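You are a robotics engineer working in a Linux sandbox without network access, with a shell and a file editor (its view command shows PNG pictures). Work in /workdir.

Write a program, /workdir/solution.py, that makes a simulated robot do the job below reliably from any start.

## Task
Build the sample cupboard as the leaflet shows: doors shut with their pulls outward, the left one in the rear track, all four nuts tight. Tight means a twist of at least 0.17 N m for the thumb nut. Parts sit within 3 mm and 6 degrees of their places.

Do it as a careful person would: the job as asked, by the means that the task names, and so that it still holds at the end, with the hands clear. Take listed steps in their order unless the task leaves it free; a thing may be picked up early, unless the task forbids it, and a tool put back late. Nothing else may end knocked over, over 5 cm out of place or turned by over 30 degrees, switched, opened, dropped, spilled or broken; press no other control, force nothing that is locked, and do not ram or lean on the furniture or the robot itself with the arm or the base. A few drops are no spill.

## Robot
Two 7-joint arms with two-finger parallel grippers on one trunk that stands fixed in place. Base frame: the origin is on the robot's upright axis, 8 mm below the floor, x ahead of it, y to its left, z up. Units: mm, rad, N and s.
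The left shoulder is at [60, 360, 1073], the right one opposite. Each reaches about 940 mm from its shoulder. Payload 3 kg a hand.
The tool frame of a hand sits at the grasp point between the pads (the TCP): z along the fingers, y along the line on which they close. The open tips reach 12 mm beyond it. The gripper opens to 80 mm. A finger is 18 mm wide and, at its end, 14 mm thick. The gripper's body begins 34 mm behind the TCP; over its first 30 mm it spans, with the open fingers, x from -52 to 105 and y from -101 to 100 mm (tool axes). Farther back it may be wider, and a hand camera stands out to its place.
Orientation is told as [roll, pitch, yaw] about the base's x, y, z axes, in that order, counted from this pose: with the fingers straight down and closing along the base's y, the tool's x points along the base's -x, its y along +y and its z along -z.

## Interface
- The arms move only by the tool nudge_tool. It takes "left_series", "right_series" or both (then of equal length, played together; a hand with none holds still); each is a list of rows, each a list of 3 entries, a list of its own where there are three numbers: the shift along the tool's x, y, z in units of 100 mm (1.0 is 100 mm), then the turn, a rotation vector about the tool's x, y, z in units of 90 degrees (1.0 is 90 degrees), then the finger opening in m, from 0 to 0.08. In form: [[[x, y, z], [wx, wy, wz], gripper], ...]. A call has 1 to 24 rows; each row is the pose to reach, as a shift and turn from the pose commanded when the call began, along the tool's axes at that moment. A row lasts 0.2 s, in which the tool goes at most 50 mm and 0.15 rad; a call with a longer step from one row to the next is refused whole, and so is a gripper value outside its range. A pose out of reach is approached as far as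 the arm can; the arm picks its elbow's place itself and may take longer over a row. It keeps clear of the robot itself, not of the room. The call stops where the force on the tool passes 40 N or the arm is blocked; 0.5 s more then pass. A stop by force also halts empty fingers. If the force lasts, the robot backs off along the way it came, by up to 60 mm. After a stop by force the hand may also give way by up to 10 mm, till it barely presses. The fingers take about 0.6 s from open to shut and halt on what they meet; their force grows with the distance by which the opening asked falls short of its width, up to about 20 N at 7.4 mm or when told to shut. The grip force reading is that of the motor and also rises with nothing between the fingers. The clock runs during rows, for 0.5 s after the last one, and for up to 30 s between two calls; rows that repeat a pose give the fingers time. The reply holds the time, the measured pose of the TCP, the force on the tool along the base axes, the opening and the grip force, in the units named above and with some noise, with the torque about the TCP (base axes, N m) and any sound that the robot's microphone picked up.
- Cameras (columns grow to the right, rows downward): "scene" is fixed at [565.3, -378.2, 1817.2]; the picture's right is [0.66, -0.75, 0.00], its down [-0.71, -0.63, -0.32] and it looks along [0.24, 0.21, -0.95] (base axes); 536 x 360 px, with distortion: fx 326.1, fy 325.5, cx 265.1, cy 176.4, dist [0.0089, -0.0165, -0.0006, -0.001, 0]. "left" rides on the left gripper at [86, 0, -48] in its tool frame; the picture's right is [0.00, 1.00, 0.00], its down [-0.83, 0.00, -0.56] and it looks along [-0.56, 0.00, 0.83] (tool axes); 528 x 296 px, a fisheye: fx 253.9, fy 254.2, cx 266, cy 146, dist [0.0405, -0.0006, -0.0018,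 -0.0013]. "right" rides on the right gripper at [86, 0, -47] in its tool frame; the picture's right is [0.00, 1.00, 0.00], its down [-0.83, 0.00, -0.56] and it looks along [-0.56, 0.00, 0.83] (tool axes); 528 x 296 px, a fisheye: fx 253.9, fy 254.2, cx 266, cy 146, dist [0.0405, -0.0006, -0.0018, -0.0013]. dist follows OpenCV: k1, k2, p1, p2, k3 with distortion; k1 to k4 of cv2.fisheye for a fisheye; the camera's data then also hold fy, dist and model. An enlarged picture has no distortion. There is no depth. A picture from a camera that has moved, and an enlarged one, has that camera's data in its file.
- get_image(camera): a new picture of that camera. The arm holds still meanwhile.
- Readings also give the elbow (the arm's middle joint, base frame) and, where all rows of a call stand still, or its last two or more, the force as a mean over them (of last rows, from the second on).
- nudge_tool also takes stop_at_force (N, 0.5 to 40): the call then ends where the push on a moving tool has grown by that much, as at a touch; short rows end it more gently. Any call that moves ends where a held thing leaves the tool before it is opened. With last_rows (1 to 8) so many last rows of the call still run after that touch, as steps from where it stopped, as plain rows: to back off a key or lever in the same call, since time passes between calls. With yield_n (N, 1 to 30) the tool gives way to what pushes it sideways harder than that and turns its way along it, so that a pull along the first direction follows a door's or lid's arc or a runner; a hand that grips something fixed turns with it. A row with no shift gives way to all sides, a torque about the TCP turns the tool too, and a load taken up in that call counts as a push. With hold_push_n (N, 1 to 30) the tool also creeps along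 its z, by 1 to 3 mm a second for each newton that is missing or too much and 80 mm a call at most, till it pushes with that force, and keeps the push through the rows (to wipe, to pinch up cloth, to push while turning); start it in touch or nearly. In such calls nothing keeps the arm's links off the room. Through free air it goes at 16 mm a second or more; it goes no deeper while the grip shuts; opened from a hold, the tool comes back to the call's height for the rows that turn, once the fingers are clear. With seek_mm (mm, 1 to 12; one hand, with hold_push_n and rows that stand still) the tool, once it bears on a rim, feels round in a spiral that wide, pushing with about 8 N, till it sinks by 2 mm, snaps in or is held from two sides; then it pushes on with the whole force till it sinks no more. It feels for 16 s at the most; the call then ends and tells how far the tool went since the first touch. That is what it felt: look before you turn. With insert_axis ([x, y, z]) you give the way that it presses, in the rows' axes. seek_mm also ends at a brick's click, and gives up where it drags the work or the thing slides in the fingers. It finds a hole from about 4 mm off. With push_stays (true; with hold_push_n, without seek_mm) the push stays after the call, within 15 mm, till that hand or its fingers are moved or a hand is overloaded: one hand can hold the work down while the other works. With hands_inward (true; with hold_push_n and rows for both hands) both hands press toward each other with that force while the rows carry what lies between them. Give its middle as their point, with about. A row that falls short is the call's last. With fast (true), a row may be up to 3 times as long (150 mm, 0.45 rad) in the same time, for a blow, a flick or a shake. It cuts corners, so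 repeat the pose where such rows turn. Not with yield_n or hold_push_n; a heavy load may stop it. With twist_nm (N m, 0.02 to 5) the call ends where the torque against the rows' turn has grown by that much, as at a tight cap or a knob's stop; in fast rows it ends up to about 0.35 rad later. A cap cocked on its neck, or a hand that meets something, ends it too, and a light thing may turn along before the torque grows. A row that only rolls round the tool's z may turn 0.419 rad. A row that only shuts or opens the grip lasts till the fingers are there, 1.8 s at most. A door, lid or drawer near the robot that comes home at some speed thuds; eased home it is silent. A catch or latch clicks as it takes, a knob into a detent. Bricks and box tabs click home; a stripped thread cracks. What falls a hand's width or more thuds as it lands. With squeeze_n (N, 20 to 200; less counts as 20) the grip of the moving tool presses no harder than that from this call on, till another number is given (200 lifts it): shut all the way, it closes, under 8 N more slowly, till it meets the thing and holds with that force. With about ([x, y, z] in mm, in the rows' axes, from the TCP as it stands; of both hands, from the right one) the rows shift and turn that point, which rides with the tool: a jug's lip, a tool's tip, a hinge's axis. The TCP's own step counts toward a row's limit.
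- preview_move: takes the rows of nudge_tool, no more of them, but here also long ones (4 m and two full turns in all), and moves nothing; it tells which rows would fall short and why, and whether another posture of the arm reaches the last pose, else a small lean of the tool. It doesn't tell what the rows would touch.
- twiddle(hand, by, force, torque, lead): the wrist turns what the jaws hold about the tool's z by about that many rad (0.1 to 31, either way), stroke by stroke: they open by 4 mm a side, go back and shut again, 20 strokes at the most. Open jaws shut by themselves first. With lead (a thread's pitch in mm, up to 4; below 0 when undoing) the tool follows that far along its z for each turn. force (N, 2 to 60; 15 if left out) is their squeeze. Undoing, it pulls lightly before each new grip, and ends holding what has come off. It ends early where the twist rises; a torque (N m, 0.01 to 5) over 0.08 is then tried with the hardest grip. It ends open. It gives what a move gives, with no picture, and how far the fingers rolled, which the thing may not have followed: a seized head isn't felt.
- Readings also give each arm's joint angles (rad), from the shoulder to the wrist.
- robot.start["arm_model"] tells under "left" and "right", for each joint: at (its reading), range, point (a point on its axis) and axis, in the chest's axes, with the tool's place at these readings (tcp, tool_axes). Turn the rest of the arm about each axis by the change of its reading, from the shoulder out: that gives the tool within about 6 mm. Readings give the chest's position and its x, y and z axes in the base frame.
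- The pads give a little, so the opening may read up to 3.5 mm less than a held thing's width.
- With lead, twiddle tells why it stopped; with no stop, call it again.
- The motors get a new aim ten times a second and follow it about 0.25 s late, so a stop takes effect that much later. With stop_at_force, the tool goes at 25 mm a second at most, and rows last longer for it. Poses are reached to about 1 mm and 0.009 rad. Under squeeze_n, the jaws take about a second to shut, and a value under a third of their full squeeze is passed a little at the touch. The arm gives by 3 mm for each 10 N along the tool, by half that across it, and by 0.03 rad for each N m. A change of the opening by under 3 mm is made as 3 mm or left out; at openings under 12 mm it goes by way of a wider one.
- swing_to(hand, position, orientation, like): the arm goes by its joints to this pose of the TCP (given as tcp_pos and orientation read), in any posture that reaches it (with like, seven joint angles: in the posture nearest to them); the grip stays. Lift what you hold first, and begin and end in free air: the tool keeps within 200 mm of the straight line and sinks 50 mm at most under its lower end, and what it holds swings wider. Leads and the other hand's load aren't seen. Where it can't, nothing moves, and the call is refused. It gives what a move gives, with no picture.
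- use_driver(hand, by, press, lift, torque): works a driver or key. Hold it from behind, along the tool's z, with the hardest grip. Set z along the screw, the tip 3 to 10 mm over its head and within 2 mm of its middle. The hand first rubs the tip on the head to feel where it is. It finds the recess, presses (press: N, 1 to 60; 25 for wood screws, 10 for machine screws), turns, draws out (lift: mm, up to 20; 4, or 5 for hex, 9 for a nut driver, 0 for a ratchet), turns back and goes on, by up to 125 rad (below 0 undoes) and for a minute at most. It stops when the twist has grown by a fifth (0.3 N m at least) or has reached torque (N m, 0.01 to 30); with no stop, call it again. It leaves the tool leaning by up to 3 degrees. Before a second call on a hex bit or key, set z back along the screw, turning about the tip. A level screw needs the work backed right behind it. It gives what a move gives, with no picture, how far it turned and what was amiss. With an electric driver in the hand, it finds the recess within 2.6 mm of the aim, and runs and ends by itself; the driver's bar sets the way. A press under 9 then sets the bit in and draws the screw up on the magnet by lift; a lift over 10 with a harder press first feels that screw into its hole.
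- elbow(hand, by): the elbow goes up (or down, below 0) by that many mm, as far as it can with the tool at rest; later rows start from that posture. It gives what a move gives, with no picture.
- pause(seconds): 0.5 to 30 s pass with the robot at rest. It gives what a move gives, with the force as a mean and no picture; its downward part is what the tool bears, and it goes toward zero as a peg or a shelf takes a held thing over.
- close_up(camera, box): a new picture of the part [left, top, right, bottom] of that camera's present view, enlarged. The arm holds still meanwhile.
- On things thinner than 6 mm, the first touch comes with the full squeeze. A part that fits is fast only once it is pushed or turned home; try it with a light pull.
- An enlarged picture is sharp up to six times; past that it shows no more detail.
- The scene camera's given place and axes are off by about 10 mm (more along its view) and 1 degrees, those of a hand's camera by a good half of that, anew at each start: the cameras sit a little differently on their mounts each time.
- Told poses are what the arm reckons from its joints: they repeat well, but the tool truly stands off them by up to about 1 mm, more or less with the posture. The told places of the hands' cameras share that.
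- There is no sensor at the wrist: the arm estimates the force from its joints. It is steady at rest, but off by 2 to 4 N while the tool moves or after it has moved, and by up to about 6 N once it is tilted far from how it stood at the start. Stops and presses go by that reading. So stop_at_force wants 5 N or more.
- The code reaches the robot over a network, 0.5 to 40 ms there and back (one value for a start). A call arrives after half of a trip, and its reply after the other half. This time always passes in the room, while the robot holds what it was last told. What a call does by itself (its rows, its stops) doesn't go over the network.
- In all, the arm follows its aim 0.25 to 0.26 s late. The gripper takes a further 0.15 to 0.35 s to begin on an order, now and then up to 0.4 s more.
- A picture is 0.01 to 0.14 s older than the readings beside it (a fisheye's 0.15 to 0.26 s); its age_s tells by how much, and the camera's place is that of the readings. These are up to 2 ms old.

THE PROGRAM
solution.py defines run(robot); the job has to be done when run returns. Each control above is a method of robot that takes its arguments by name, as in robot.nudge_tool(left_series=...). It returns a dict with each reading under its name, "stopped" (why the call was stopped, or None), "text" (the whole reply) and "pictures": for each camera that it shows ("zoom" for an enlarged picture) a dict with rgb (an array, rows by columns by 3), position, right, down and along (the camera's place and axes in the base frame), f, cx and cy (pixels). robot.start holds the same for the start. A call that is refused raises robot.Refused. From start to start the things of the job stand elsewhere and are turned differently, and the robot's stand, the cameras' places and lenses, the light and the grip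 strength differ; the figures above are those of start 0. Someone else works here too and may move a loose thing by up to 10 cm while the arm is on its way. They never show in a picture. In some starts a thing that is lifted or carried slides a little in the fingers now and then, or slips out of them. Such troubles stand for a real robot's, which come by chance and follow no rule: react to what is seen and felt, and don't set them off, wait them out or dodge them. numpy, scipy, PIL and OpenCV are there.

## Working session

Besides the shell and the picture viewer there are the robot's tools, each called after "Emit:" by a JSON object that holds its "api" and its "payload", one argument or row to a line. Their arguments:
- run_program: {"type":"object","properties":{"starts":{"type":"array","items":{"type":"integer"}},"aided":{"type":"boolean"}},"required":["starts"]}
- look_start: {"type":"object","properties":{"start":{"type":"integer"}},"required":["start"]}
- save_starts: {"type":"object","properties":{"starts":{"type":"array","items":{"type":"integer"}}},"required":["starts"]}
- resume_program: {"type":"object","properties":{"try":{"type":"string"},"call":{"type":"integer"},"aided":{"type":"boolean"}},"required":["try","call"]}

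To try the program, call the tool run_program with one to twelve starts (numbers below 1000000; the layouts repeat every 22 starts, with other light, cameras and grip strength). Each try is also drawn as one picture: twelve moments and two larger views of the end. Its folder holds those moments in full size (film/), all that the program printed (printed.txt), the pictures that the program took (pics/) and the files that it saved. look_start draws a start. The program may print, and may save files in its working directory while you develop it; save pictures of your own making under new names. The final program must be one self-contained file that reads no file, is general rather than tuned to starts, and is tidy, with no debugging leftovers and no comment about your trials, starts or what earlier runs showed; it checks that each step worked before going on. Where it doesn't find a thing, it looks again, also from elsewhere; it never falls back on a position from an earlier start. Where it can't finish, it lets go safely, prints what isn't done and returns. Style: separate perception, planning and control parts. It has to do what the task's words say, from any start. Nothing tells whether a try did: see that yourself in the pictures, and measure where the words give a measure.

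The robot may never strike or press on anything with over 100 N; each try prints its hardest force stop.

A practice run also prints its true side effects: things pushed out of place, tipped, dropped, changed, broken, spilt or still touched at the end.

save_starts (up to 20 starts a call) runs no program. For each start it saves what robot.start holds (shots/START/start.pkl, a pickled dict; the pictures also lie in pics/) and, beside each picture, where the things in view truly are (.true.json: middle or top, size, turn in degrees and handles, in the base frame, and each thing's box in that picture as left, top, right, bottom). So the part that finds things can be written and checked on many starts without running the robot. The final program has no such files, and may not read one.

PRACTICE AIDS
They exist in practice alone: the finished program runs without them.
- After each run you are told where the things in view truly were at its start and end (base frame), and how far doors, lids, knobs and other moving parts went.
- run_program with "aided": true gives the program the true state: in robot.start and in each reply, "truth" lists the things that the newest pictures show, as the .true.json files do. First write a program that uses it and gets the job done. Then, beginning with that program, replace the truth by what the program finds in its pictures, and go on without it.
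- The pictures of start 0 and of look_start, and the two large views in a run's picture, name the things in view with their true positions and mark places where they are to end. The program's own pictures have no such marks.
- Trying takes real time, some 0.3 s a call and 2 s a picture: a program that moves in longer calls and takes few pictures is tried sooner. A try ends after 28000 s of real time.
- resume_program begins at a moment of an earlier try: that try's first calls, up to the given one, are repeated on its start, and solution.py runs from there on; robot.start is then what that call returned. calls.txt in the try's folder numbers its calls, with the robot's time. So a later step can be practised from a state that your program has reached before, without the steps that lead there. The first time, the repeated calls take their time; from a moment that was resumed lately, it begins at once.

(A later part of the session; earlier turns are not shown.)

View /workdir/runs/058_start271/film.png

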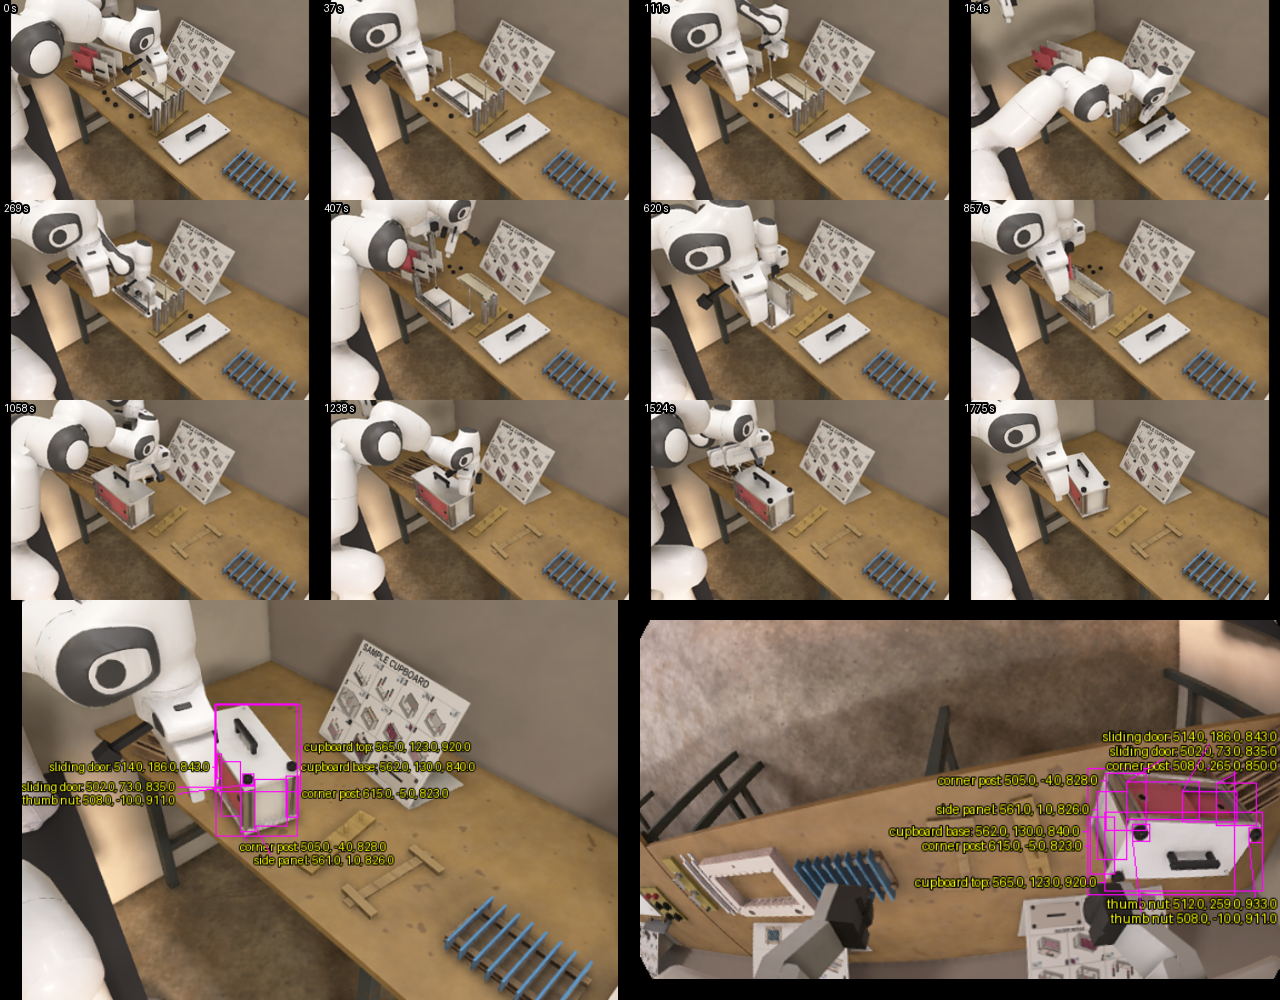

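View /workdir/runs/058_start287/film.png

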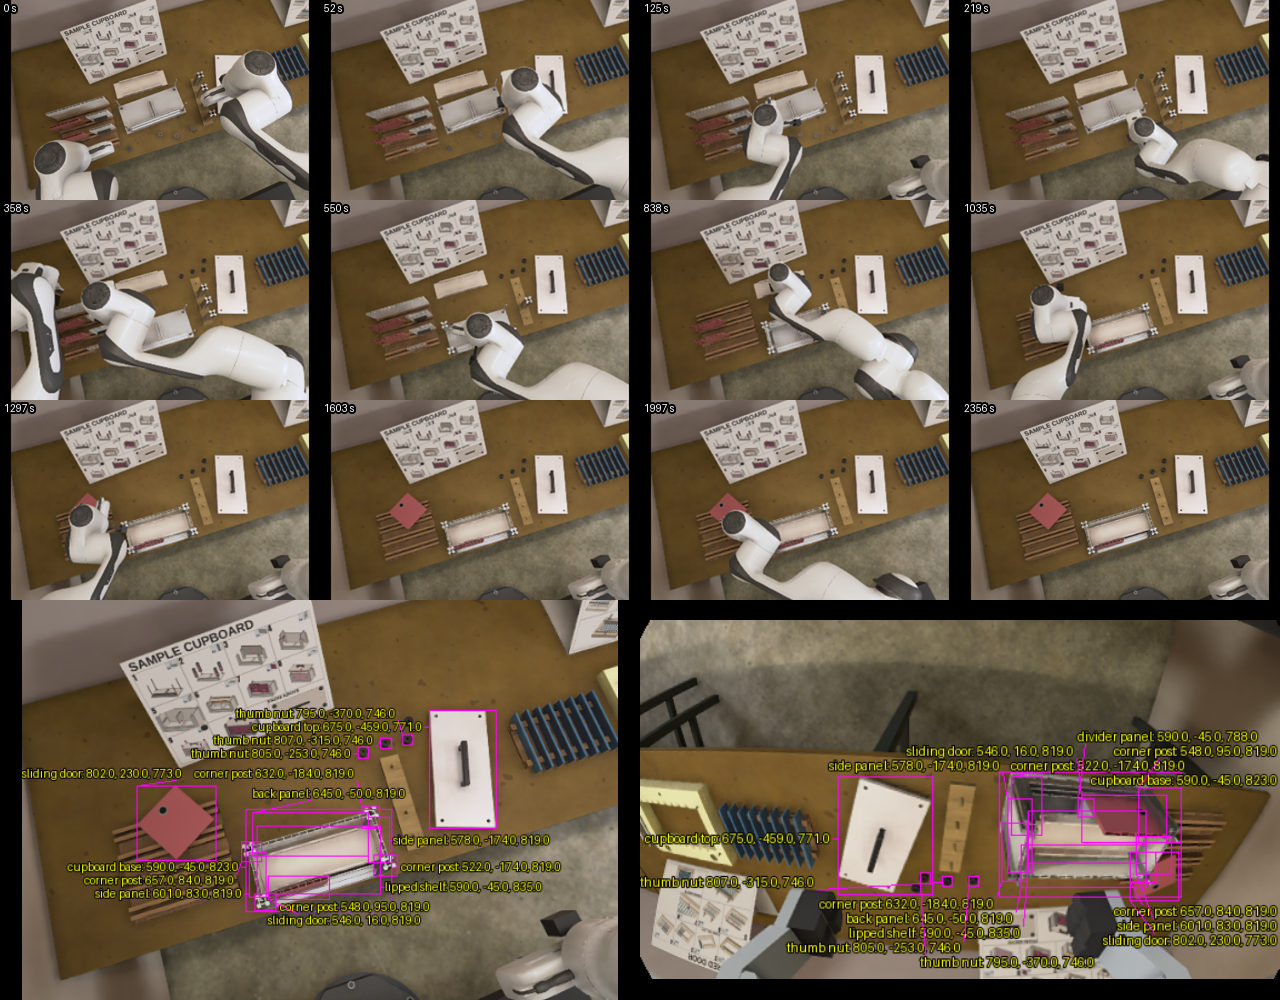

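```bash
cd /workdir; sed -n '1120,1219p' runs/058_start271/calls.txt | awk '{printf "%s %s %s | ",$1,$2,$4} END{print ""}'; ls runs/058_start271/film; ls runs/058_start271/pics | grep png | sort -n | tail -8; cat src/50_control.py src/52_mover.py src/12_robot.py
```

```text
1120 1677.8 nudge_tool | 1121 1679.1 pause | 1122 1679.1 close_up | 1123 1679.2 close_up | 1124 1681.1 preview_move | 1125 1685.3 nudge_tool | 1126 1686.5 pause | 1127 1686.5 close_up | 1128 1687.4 nudge_tool | 1129 1689.7 nudge_tool | 1130 1691.3 nudge_tool | 1131 1692.0 nudge_tool | 1132 1693.8 nudge_tool | 1133 1694.5 nudge_tool | 1134 1694.6 preview_move | 1135 1697.1 nudge_tool | 1136 1697.6 preview_move | 1137 1700.8 nudge_tool | 1138 1702.0 pause | 1139 1702.1 close_up | 1140 1702.1 close_up | 1141 1702.2 preview_move | 1142 1704.5 nudge_tool | 1143 1705.8 pause | 1144 1705.8 close_up | 1145 1705.9 close_up | 1146 1705.9 close_up | 1147 1707.4 nudge_tool | 1148 1709.4 nudge_tool | 1149 1710.6 pause | 1150 1710.7 close_up | 1151 1711.4 nudge_tool | 1152 1712.7 pause | 1153 1712.7 close_up | 1154 1715.2 nudge_tool | 1155 1716.0 nudge_tool | 1156 1716.7 nudge_tool | 1157 1717.9 nudge_tool | 1158 1717.9 preview_move | 1159 1718.9 nudge_tool | 1160 1719.3 preview_move | 1161 1721.7 nudge_tool | 1162 1722.9 pause | 1163 1723.0 close_up | 1164 1723.0 close_up | 1165 1723.1 preview_move | 1166 1725.9 nudge_tool | 1167 1727.1 pause | 1168 1727.1 close_up | 1169 1727.2 close_up | 1170 1727.2 close_up | 1171 1728.5 nudge_tool | 1172 1728.6 preview_move | 1173 1733.2 nudge_tool | 1174 1733.2 preview_move | 1175 1734.6 nudge_tool | 1176 1734.6 preview_move | 1177 1736.9 nudge_tool | 1178 1738.0 nudge_tool | 1179 1739.2 nudge_tool | 1180 1739.9 nudge_tool | 1181 1740.0 preview_move | 1182 1741.2 nudge_tool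 | 1183 1742.3 nudge_tool | 1184 1743.3 nudge_tool | 1185 1744.0 nudge_tool | 1186 1744.1 preview_move | 1187 1745.3 nudge_tool | 1188 1746.5 nudge_tool | 1189 1747.4 nudge_tool | 1190 1748.2 nudge_tool | 1191 1748.2 preview_move | 1192 1749.5 nudge_tool | 1193 1750.6 nudge_tool | 1194 1751.5 nudge_tool | 1195 1752.3 nudge_tool | 1196 1752.4 preview_move | 1197 1753.6 nudge_tool | 1198 1754.7 nudge_tool | 1199 1755.7 nudge_tool | 1200 1756.4 nudge_tool | 1201 1756.5 preview_move | 1202 1757.7 nudge_tool | 1203 1758.8 nudge_tool | 1204 1759.8 nudge_tool | 1205 1760.5 nudge_tool | 1206 1760.6 preview_move | 1207 1761.8 nudge_tool | 1208 1762.9 nudge_tool | 1209 1763.9 nudge_tool | 1210 1764.6 nudge_tool | 1211 1764.7 preview_move | 1212 1765.9 nudge_tool | 1213 1767.2 nudge_tool | 1214 1768.2 nudge_tool | 1215 1769.3 nudge_tool | 1216 1770.1 nudge_tool | 1217 1771.3 swing_to | 1218 1771.4 preview_move | 1219 1775.1 nudge_tool | 
00_0s.png
01_37s.png
02_111s.png
03_164s.png
04_269s.png
05_407s.png
06_620s.png
07_857s.png
08_1058s.png
09_1238s.png
10_1524s.png
11_1775s.png
1207_zoom.png
1211_zoom.png
1214_zoom.png
1224_zoom.png
1225_zoom.png
1229_zoom.png
1230_zoom.png
1231_zoom.png
# ======================================================================
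# Control
# ======================================================================

ROW_LENGTH, ROW_ANGLE, ROLL_ANGLE, ROWS_A_CALL = 45.0, 0.142, 0.4, 20
SURROUNDINGS = 55.0 * np.vstack([np.eye(3), -np.eye(3)])    # a view shows at least so much round its target


class Camera:
    """A hand's fisheye camera."""

    def __init__(self, picture, tool):
        self.mount = inverse(tool) @ camera_pose(picture)
        self.offset = Offset(np.eye(4))
        self.focal = picture["f"]
        self.centre = np.array([picture["cx"], picture["cy"]])
        self.distortion = np.r_[np.array(picture["dist"])[3::-1], 1.0]
        self.size = np.array(np.shape(picture["rgb"])[1::-1])

    def pose(self, tool):
        return tool @ self.mount @ self.offset.pose

    def pixels(self, tool, points):
        local = apply(inverse(self.pose(tool)), points)
        angle = np.minimum(1.4, np.arctan2(np.linalg.norm(local[:, :2], axis=1), local[:, 2]))
        radius = self.focal * angle * np.polyval(self.distortion, angle ** 2)
        return self.centre + radius[:, None] * unit(local[:, :2])

    def would_see(self, tool, points, bodies):
        """Which points would be in the picture, with none of the bodies before them."""
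        pixels = self.pixels(tool, points)
        seen = ((pixels > 4) & (pixels < self.size - 4)).all(1)
        return unhidden(points, seen, self.pose(tool)[:3, 3], [*hand_bodies(tool, WIDE_OPEN)[:2], *bodies], -0.3)


class Link:
    """The robot's two arms; every reply updates the readings of both."""

    def __init__(self, robot):
        self.robot = robot
        self.arms = [Arm(self, side, robot.start) for side in SIDES]

    def other(self, arm):
        return without(self.arms, arm)[0]

    def call(self, control, **arguments):
        try:
            reply = getattr(self.robot, control)(**arguments)
        except self.robot.Refused as refusal:
            raise Trouble(f"the robot refused {control}: {refusal}") from refusal
        for arm in self.arms:
            arm.read(reply)
        return reply


class Arm:
    """One arm: its readings, the pose last commanded, its camera and what it holds."""

    def __init__(self, link, side, start):
        self.link, self.side = link, side
        self.sign = 1 if side == "left" else -1
        self.part = self.hold = self.origin = None
        self.read(start)
        self.aim, self.opening = self.tool, min(self.gap, WIDE_OPEN)
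        self.at_rest = True
        self.errand = []        # the tool's poses at both ends of the transfer under way
        self.awkward = []       # the same for transfers that didn't work out; plans shun their like
        model = start["arm_model"][side]
        chest = pose(start["chest position"], Rotation.from_matrix(np.transpose(start["chest axes"])).as_rotvec())
        self.chain = Chain(model, chest, self.tool)
        self.shoulder = self.chain.points[0]
        self.wall = at(y=abs(self.shoulder[1]) + ELBOW_SIZE + 20)      # supposed to be close by till it is seen
        sense = np.sign(np.dot(model["axis"][-1], model["tool_axes"][2]))
        self.roll_range = np.sort(sense * self.chain.ranges[-1])
        self.camera = Camera(start["pictures"][side], self.tool)
        self.homes = [self.before_shoulder(250, inward, 110) for inward in (80, -30, -150)]

    def wall_gap(self, point):
        return (self.wall[:3, 3] - point) @ self.wall[:3, 1]

    def before_shoulder(self, ahead, inward, up):
        """The pose with the fingers down at this offset from the shoulder."""
        return pose(self.shoulder + (ahead, -self.sign * inward, up)) @ FINGERS_DOWN

    def read(self, reply):
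        if f"{self.side}_tcp_pos" in reply:
            turn = Rotation.from_euler("xyz", reply[f"{self.side}_orientation"]).as_rotvec()
            self.stands_at(pose(reply[f"{self.side}_tcp_pos"], turn) @ FINGERS_DOWN)
            self.force = np.array(reply[f"{self.side}_contact_force"])  #DBG
            self.moment = np.array(reply[f"{self.side}_moment"])  #DBG
            self.joints = np.array(reply[f"{self.side}_joint angles"])
            self.gap = max(0.0, reply[f"{self.side}_finger_gap"])

    def stands_at(self, tool):
        self.tool = tool
        if self.part:
            self.part.pose = tool @ self.hold

    @property
    def load(self):
        """What the hand holds, in the tool's frame."""
        return Body(self.part.shape, self.hold) if self.part else None

    def bodies(self, tool=None):
        """The arm and its load, as they stand or as they would with the tool elsewhere."""
        tool = self.tool if tool is None else tool
        return Posture(self, tool).bodies(self.gap) + ([Body(self.part.shape, tool @ self.hold)] if self.part else [])

    def _series(self, frames):
        steps = [step_between(self.aim, frame) for frame in frames]
        rows = [[(step[:3] / 100).tolist(), (step[3:] / (np.pi / 2)).tolist(), self.opening / 1000] for step in steps]
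        return {f"{self.side}_series": rows}

    def _drive(self, control, goal, **arguments):
        """Makes a call that moves the tool; tells whether it got to the goal."""
        reply = self.link.call(control, **arguments)
        arrived = not reply["stopped"] and not any("out of reach" in key for key in reply)
        self.aim, self.at_rest = goal if arrived else self.tool, False
        self.check_hold()
        return arrived

    def check_hold(self):
        """Notices a part that has left the fingers; it is supposed back where it came from, or under the hand."""
        if self.part and self.gap < HANDLING[self.part.shape].thickness / 2:
            part, self.part = self.part, None
            dbg("SLIP", ps(part.pose), ps(self.origin))  #DBG
            way = (part.pose - self.origin)[:2, 3]
            part.pose = at(*way) @ self.origin if np.linalg.norm(way) > 10 else self.origin
            raise Slipped(part, "slipped out of the fingers")

    def follow(self, frames, **limits):
        """Leads the tool through the poses, one a row; tells whether it got to the end."""
        batches = [frames[first:first + ROWS_A_CALL] for first in range(0, len(frames), ROWS_A_CALL)]
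        return all(self._drive("nudge_tool", batch[-1], **self._series(batch), **limits) for batch in batches)

    def move(self, goal, row=ROW_LENGTH, **limits):
        return self.follow(between(self.aim, goal, row, ROW_ANGLE), **limits)

    def travel(self, frames):
        """Follows a route of close poses, fast but gently at both ends; tells whether the arm could reach them all."""
        rows = [self.aim]
        for k, (frame, following) in enumerate(zip(frames, frames[1:])):
            length, angle = distance(rows[-1], following)
            if length > ROW_LENGTH or angle > ROW_ANGLE or k in (0, len(frames) - 2):
                rows.append(frame)
        rows = rows[1:] + frames[-1:]
        while rows:
            batch = rows[:self.set_elbow(rows[:ROWS_A_CALL])]
            if not batch or any("fall short" in key for key in self.link.call("preview_move", **self._series(batch))):
                dbg("SHORT", self.side, len(batch), len(rows))  #DBG
                return False
            way = [self.aim, *batch]
            if not self.follow(batch):
                self.back_off(way)
                raise Trouble(f"the {self.side} arm was stopped on its way")
            rows = rows[len(batch):]
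        self.set_elbow([self.aim])
        return True

    def back_off(self, way):
        """Goes back by two poses along a way on which the arm was stopped."""
        reached = np.argmin([np.dot(distance(self.tool, frame), (1, WRIST_TO_TCP)) for frame in way])
        for frame in way[max(0, reached - 2):max(1, reached)][::-1]:
            self.move(frame, 15)

    def set_elbow(self, rows):
        """Swivels the elbow, if that helps it to keep to its plan along the rows; tells how many it can then do."""
        course = ElbowCourse(self, rows)
        for joints in course.best_swivel():
            turn = Rotation.from_matrix((self.aim @ FINGERS_DOWN)[:3, :3]).as_euler("xyz")
            if not self._drive("swing_to", self.aim, hand=self.side, position=self.aim[:3, 3].tolist(),
                               orientation=turn.tolist(), like=joints.tolist()):
                raise Trouble(f"the {self.side} elbow was stopped")
        course.from_posture(self.joints)[1] < len(rows) and dbg("  swivel", self.side, course.from_posture(self.joints)[1], len(rows))  #DBG
        return course.from_posture(self.joints)[1]

    def rolled_from(self, start):
        """How far the hand has rolled on from the start of a stroke."""
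        return (yaw_of(inverse(start) @ self.aim) + ROLL_ANGLE) % (2 * np.pi) - ROLL_ANGLE

    def wind_back(self, start, opening):
        """Opens the fingers and rolls the hand back to the start of a stroke, by under half a turn a call."""
        self.set_fingers(opening)
        angle = self.rolled_from(start)
        rolls = [start @ at(yaw=yaw) for yaw in np.linspace(angle, 0, int(abs(angle) / ROLL_ANGLE) + 2)]
        if not (self.move(rolls[0]) and self.follow(rolls[1:8]) and self.follow(rolls[8:])):
            raise Trouble(f"the {self.side} hand can't turn back")

    def set_fingers(self, opening):
        """Opens or shuts the fingers and waits till they have stopped."""
        self.opening = opening
        self.follow([self.aim] * 3)
        for _ in range(4):
            before = self.gap
            if abs(self.gap - opening) < 3:
                return
            self.follow([self.aim])
            if abs(self.gap - before) < 0.5:
                return

    def rest(self):
        if not self.at_rest:
            self.link.call("pause", seconds=0.7)
            for arm in self.link.arms:
                arm.at_rest = True

    def _close_up(self, box):
        for arm in self.link.arms:
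            arm.rest()
        picture = self.link.call("close_up", camera=self.side, box=np.ravel(box).tolist())["pictures"]["zoom"]
        self.stands_at(camera_pose(picture) @ inverse(self.camera.mount))
        return picture

    def exact_tool(self):
        """The tool's pose as told with a picture, which is steadier than the readings."""
        self._close_up([self.camera.centre - 20, self.camera.centre + 20])
        self.check_hold()
        return self.tool

    def look(self, *targets, offset=None):
        """An enlarged view of each set of points that lies before the camera."""
        views = []
        for points in targets:
            pixels = self.camera.pixels(self.tool, np.vstack([points, np.mean(points, axis=0) + SURROUNDINGS]))
            box = np.clip([pixels.min(0) - 4, pixels.max(0) + 4], 0, self.camera.size)
            if (box[1] - box[0]).min() >= 8:
                picture = self._close_up(box)
                arms = hand_bodies(self.tool, self.gap)[:2] + self.link.other(self).bodies()[:6]
                views.append(View(picture, offset or self.camera.offset, arms))
        return views


class Mover:
    """Takes the arms about the scene on free ways."""

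    def __init__(self, link, scene):
        self.link, self.scene = link, scene

    def space(self, arm, others_tools=(None,), arm_gap=ARM_GAP):
        """Where the arm can go while the other one stands as it does, or at any of these poses."""
        other = self.link.other(arm)
        return Space(arm, without(self.scene.obstacles, arm.part, other.part), arm.opening or arm.gap, arm.load,
                     [body for tool in others_tools for body in other.bodies(tool)], arm_gap)

    def alone(self, arm):
        return self.space(arm, ()).admitting(arm.aim)

    def try_to_go(self, arm, goal):
        """Goes there if there is a free way, and tells whether there was."""
        route = self.space(arm).admitting(arm.aim).route(arm.aim, goal)
        return route is not None and arm.travel(route)

    def go(self, arm, *goals):
        """Goes to the first of the goals that it has a way to; the other arm makes way if need be."""
        other = self.link.other(arm)
        for home in [None, *other.homes]:
            if (home is None or self.try_to_go(other, home)) and any(self.try_to_go(arm, goal) for goal in goals):
                return
        raise Trouble(f"the {arm.side} arm has no free way")

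    def park(self, arm):
        self.go(arm, *arm.homes)

    def make_way(self, arm, tools):
        """Takes the other arm back, as far as it takes to be well clear of this one at all these poses."""
        other, bodies = self.link.other(arm), [body for tool in tools for body in arm.bodies(tool)]
        self.go(other, *sorted(other.homes, key=lambda home: -clearance(bodies, other.bodies(home), 3 * ARM_GAP)))

    def go_over(self, arm, tool, least, then=()):
        """Goes to at least so high over a pose, with the other arm clear of it and of the poses after."""
        stops = self.alone(arm).way_out(tool, least)
        if stops:
            self.make_way(arm, [tool, *stops, *then])
            self.go(arm, stops[-1])
        if not (stops and arm.follow(stops[:-1])):
            raise Trouble(f"the {arm.side} hand has no room to come down")

    def rise(self, arm, least=0.0):
        """Goes up till the arm can travel."""
        stops = self.alone(arm).way_out(arm.aim, least)
        if not (stops and all(arm.move(stop, 15) for stop in stops)):
            raise Trouble(f"the {arm.side} hand can't rise")


# ======================================================================
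# The robot's shapes
# ======================================================================

WIDE_OPEN = 80.0
FINGER_TIP = 10.0       # how far the pads reach beyond the TCP
PAD_MIDDLE = 2.5
PAD_REAR = -5.3
WRIST_TO_TCP = 207.0
WRIST_OFFSET = 88.0
ELBOW_OFFSET = 82.5
UPPER_ARM_LENGTH = 316.0
FOREARM_LENGTH = 384.0
ELBOW_SIZE = 128.0      # the elbow's middle keeps at least so far from a wall

PALM = Shape("palm", [block(48, 203, (-66, -33.5)), block(64, 203, (-105, -60)), block((-53, 0), 90, (-100, -44))],
             rods=[(0, 0, 48, -WRIST_TO_TCP - 95, -70)])
CAMERA = Shape("camera", [block((20, 106), 64, (-95, -33.5))], rods=[(45, 45 * s, 24, -150, -100) for s in SIGNS])
# Seen from the wrist, the elbow lies towards -z and the other arm towards +y.
WRIST = Shape("wrist", rods=[(0, 0, 52, -135, 65)])
FOREARM = Shape("forearm", rods=[(0, 90, 42, -270, 40), (0, 45, 52, -330, -130),
                                 (0, 0, 62, -FOREARM_LENGTH - 60, -150)])
UPPER_ARM = Shape("upper arm", rods=[(0, 0, 90, 0, UPPER_ARM_LENGTH + 90)])


@cache
def fingers(gap):
    return Shape("fingers", [block(width, (s * (gap / 2 + inner), s * (gap / 2 + outer)), z) for s in SIGNS
                             for width, inner, outer, z in ((18, 0, 14, (PAD_REAR, FINGER_TIP)),
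                                                            (20, 7, 21, (-14, -5)), (22, 7, 27, (-34, -14)))])


@cache
def finger_marks(gap):
    """The edges of the fingertips that the hand's own camera sees clearly."""
    lines = [((9, 1, FINGER_TIP), (9, 13, FINGER_TIP)), ((9, 9.1, PAD_REAR), (9, 9.1, 9)),
             ((9, 14, PAD_REAR), (9, 14, 8)), ((-9, 0, PAD_REAR), (-9, 7, PAD_REAR)),
             ((9, 0, PAD_REAR), (9, 8, PAD_REAR))]
    return Shape("finger marks", [block(1, 1, (-60, -59))],
                 lines=[[(x, s * (gap / 2 + y), z) for x, y, z in line] for s in SIGNS for line in lines])


class Chain:
    """An arm's joints, from the model that the robot tells."""

    def __init__(self, model, chest, tool):
        self.zero, self.tool = np.array(model["at"]), tool
        self.points, self.axes = apply(chest, model["point"]), unit(np.array(model["axis"]) @ chest[:3, :3].T)
        self.ranges = np.array(model["range"])

    def allows(self, joints):
        return (np.abs(joints - self.ranges.mean(1)) < np.ptp(self.ranges, axis=1) / 2 - 0.03).all()

    def forward(self, joints):
        """The tool's pose, the elbow, and how each joint moves the tool."""
        moved, points, axes = np.eye(4), [], []
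        for point, axis, angle in zip(self.points, self.axes, joints - self.zero):
            points.append(apply(moved, point))
            axes.append(moved[:3, :3] @ axis)
            moved = moved @ pose(point, axis * angle) @ pose(-point)
        tool = moved @ self.tool
        return tool, points[3], np.c_[np.cross(axes, tool[:3, 3] - points), axes].T

    def reach(self, joints, goal):
        """The joint angles and the elbow at a nearby pose, reached as rows do it: with the least change."""
        for _ in range(3):
            tool, elbow, slope = self.forward(joints)
            joints = joints + np.linalg.pinv(slope) @ np.r_[(goal - tool)[:3, 3], turn_of(goal @ inverse(tool))]
        return joints, elbow

    def swivels(self, joints, sign):
        """Joint angles and elbows as the arm swivels one way round with its tool at rest."""
        tool, _, slope = self.forward(joints)
        way = sign * np.linalg.svd(slope)[2][-1]
        for _ in range(8):
            idle = np.linalg.svd(self.forward(joints)[2])[2][-1]
            way = idle * np.sign(idle @ way)
            joints, elbow = self.reach(joints + 0.28 * way, tool)
            yield joints, elbow
```

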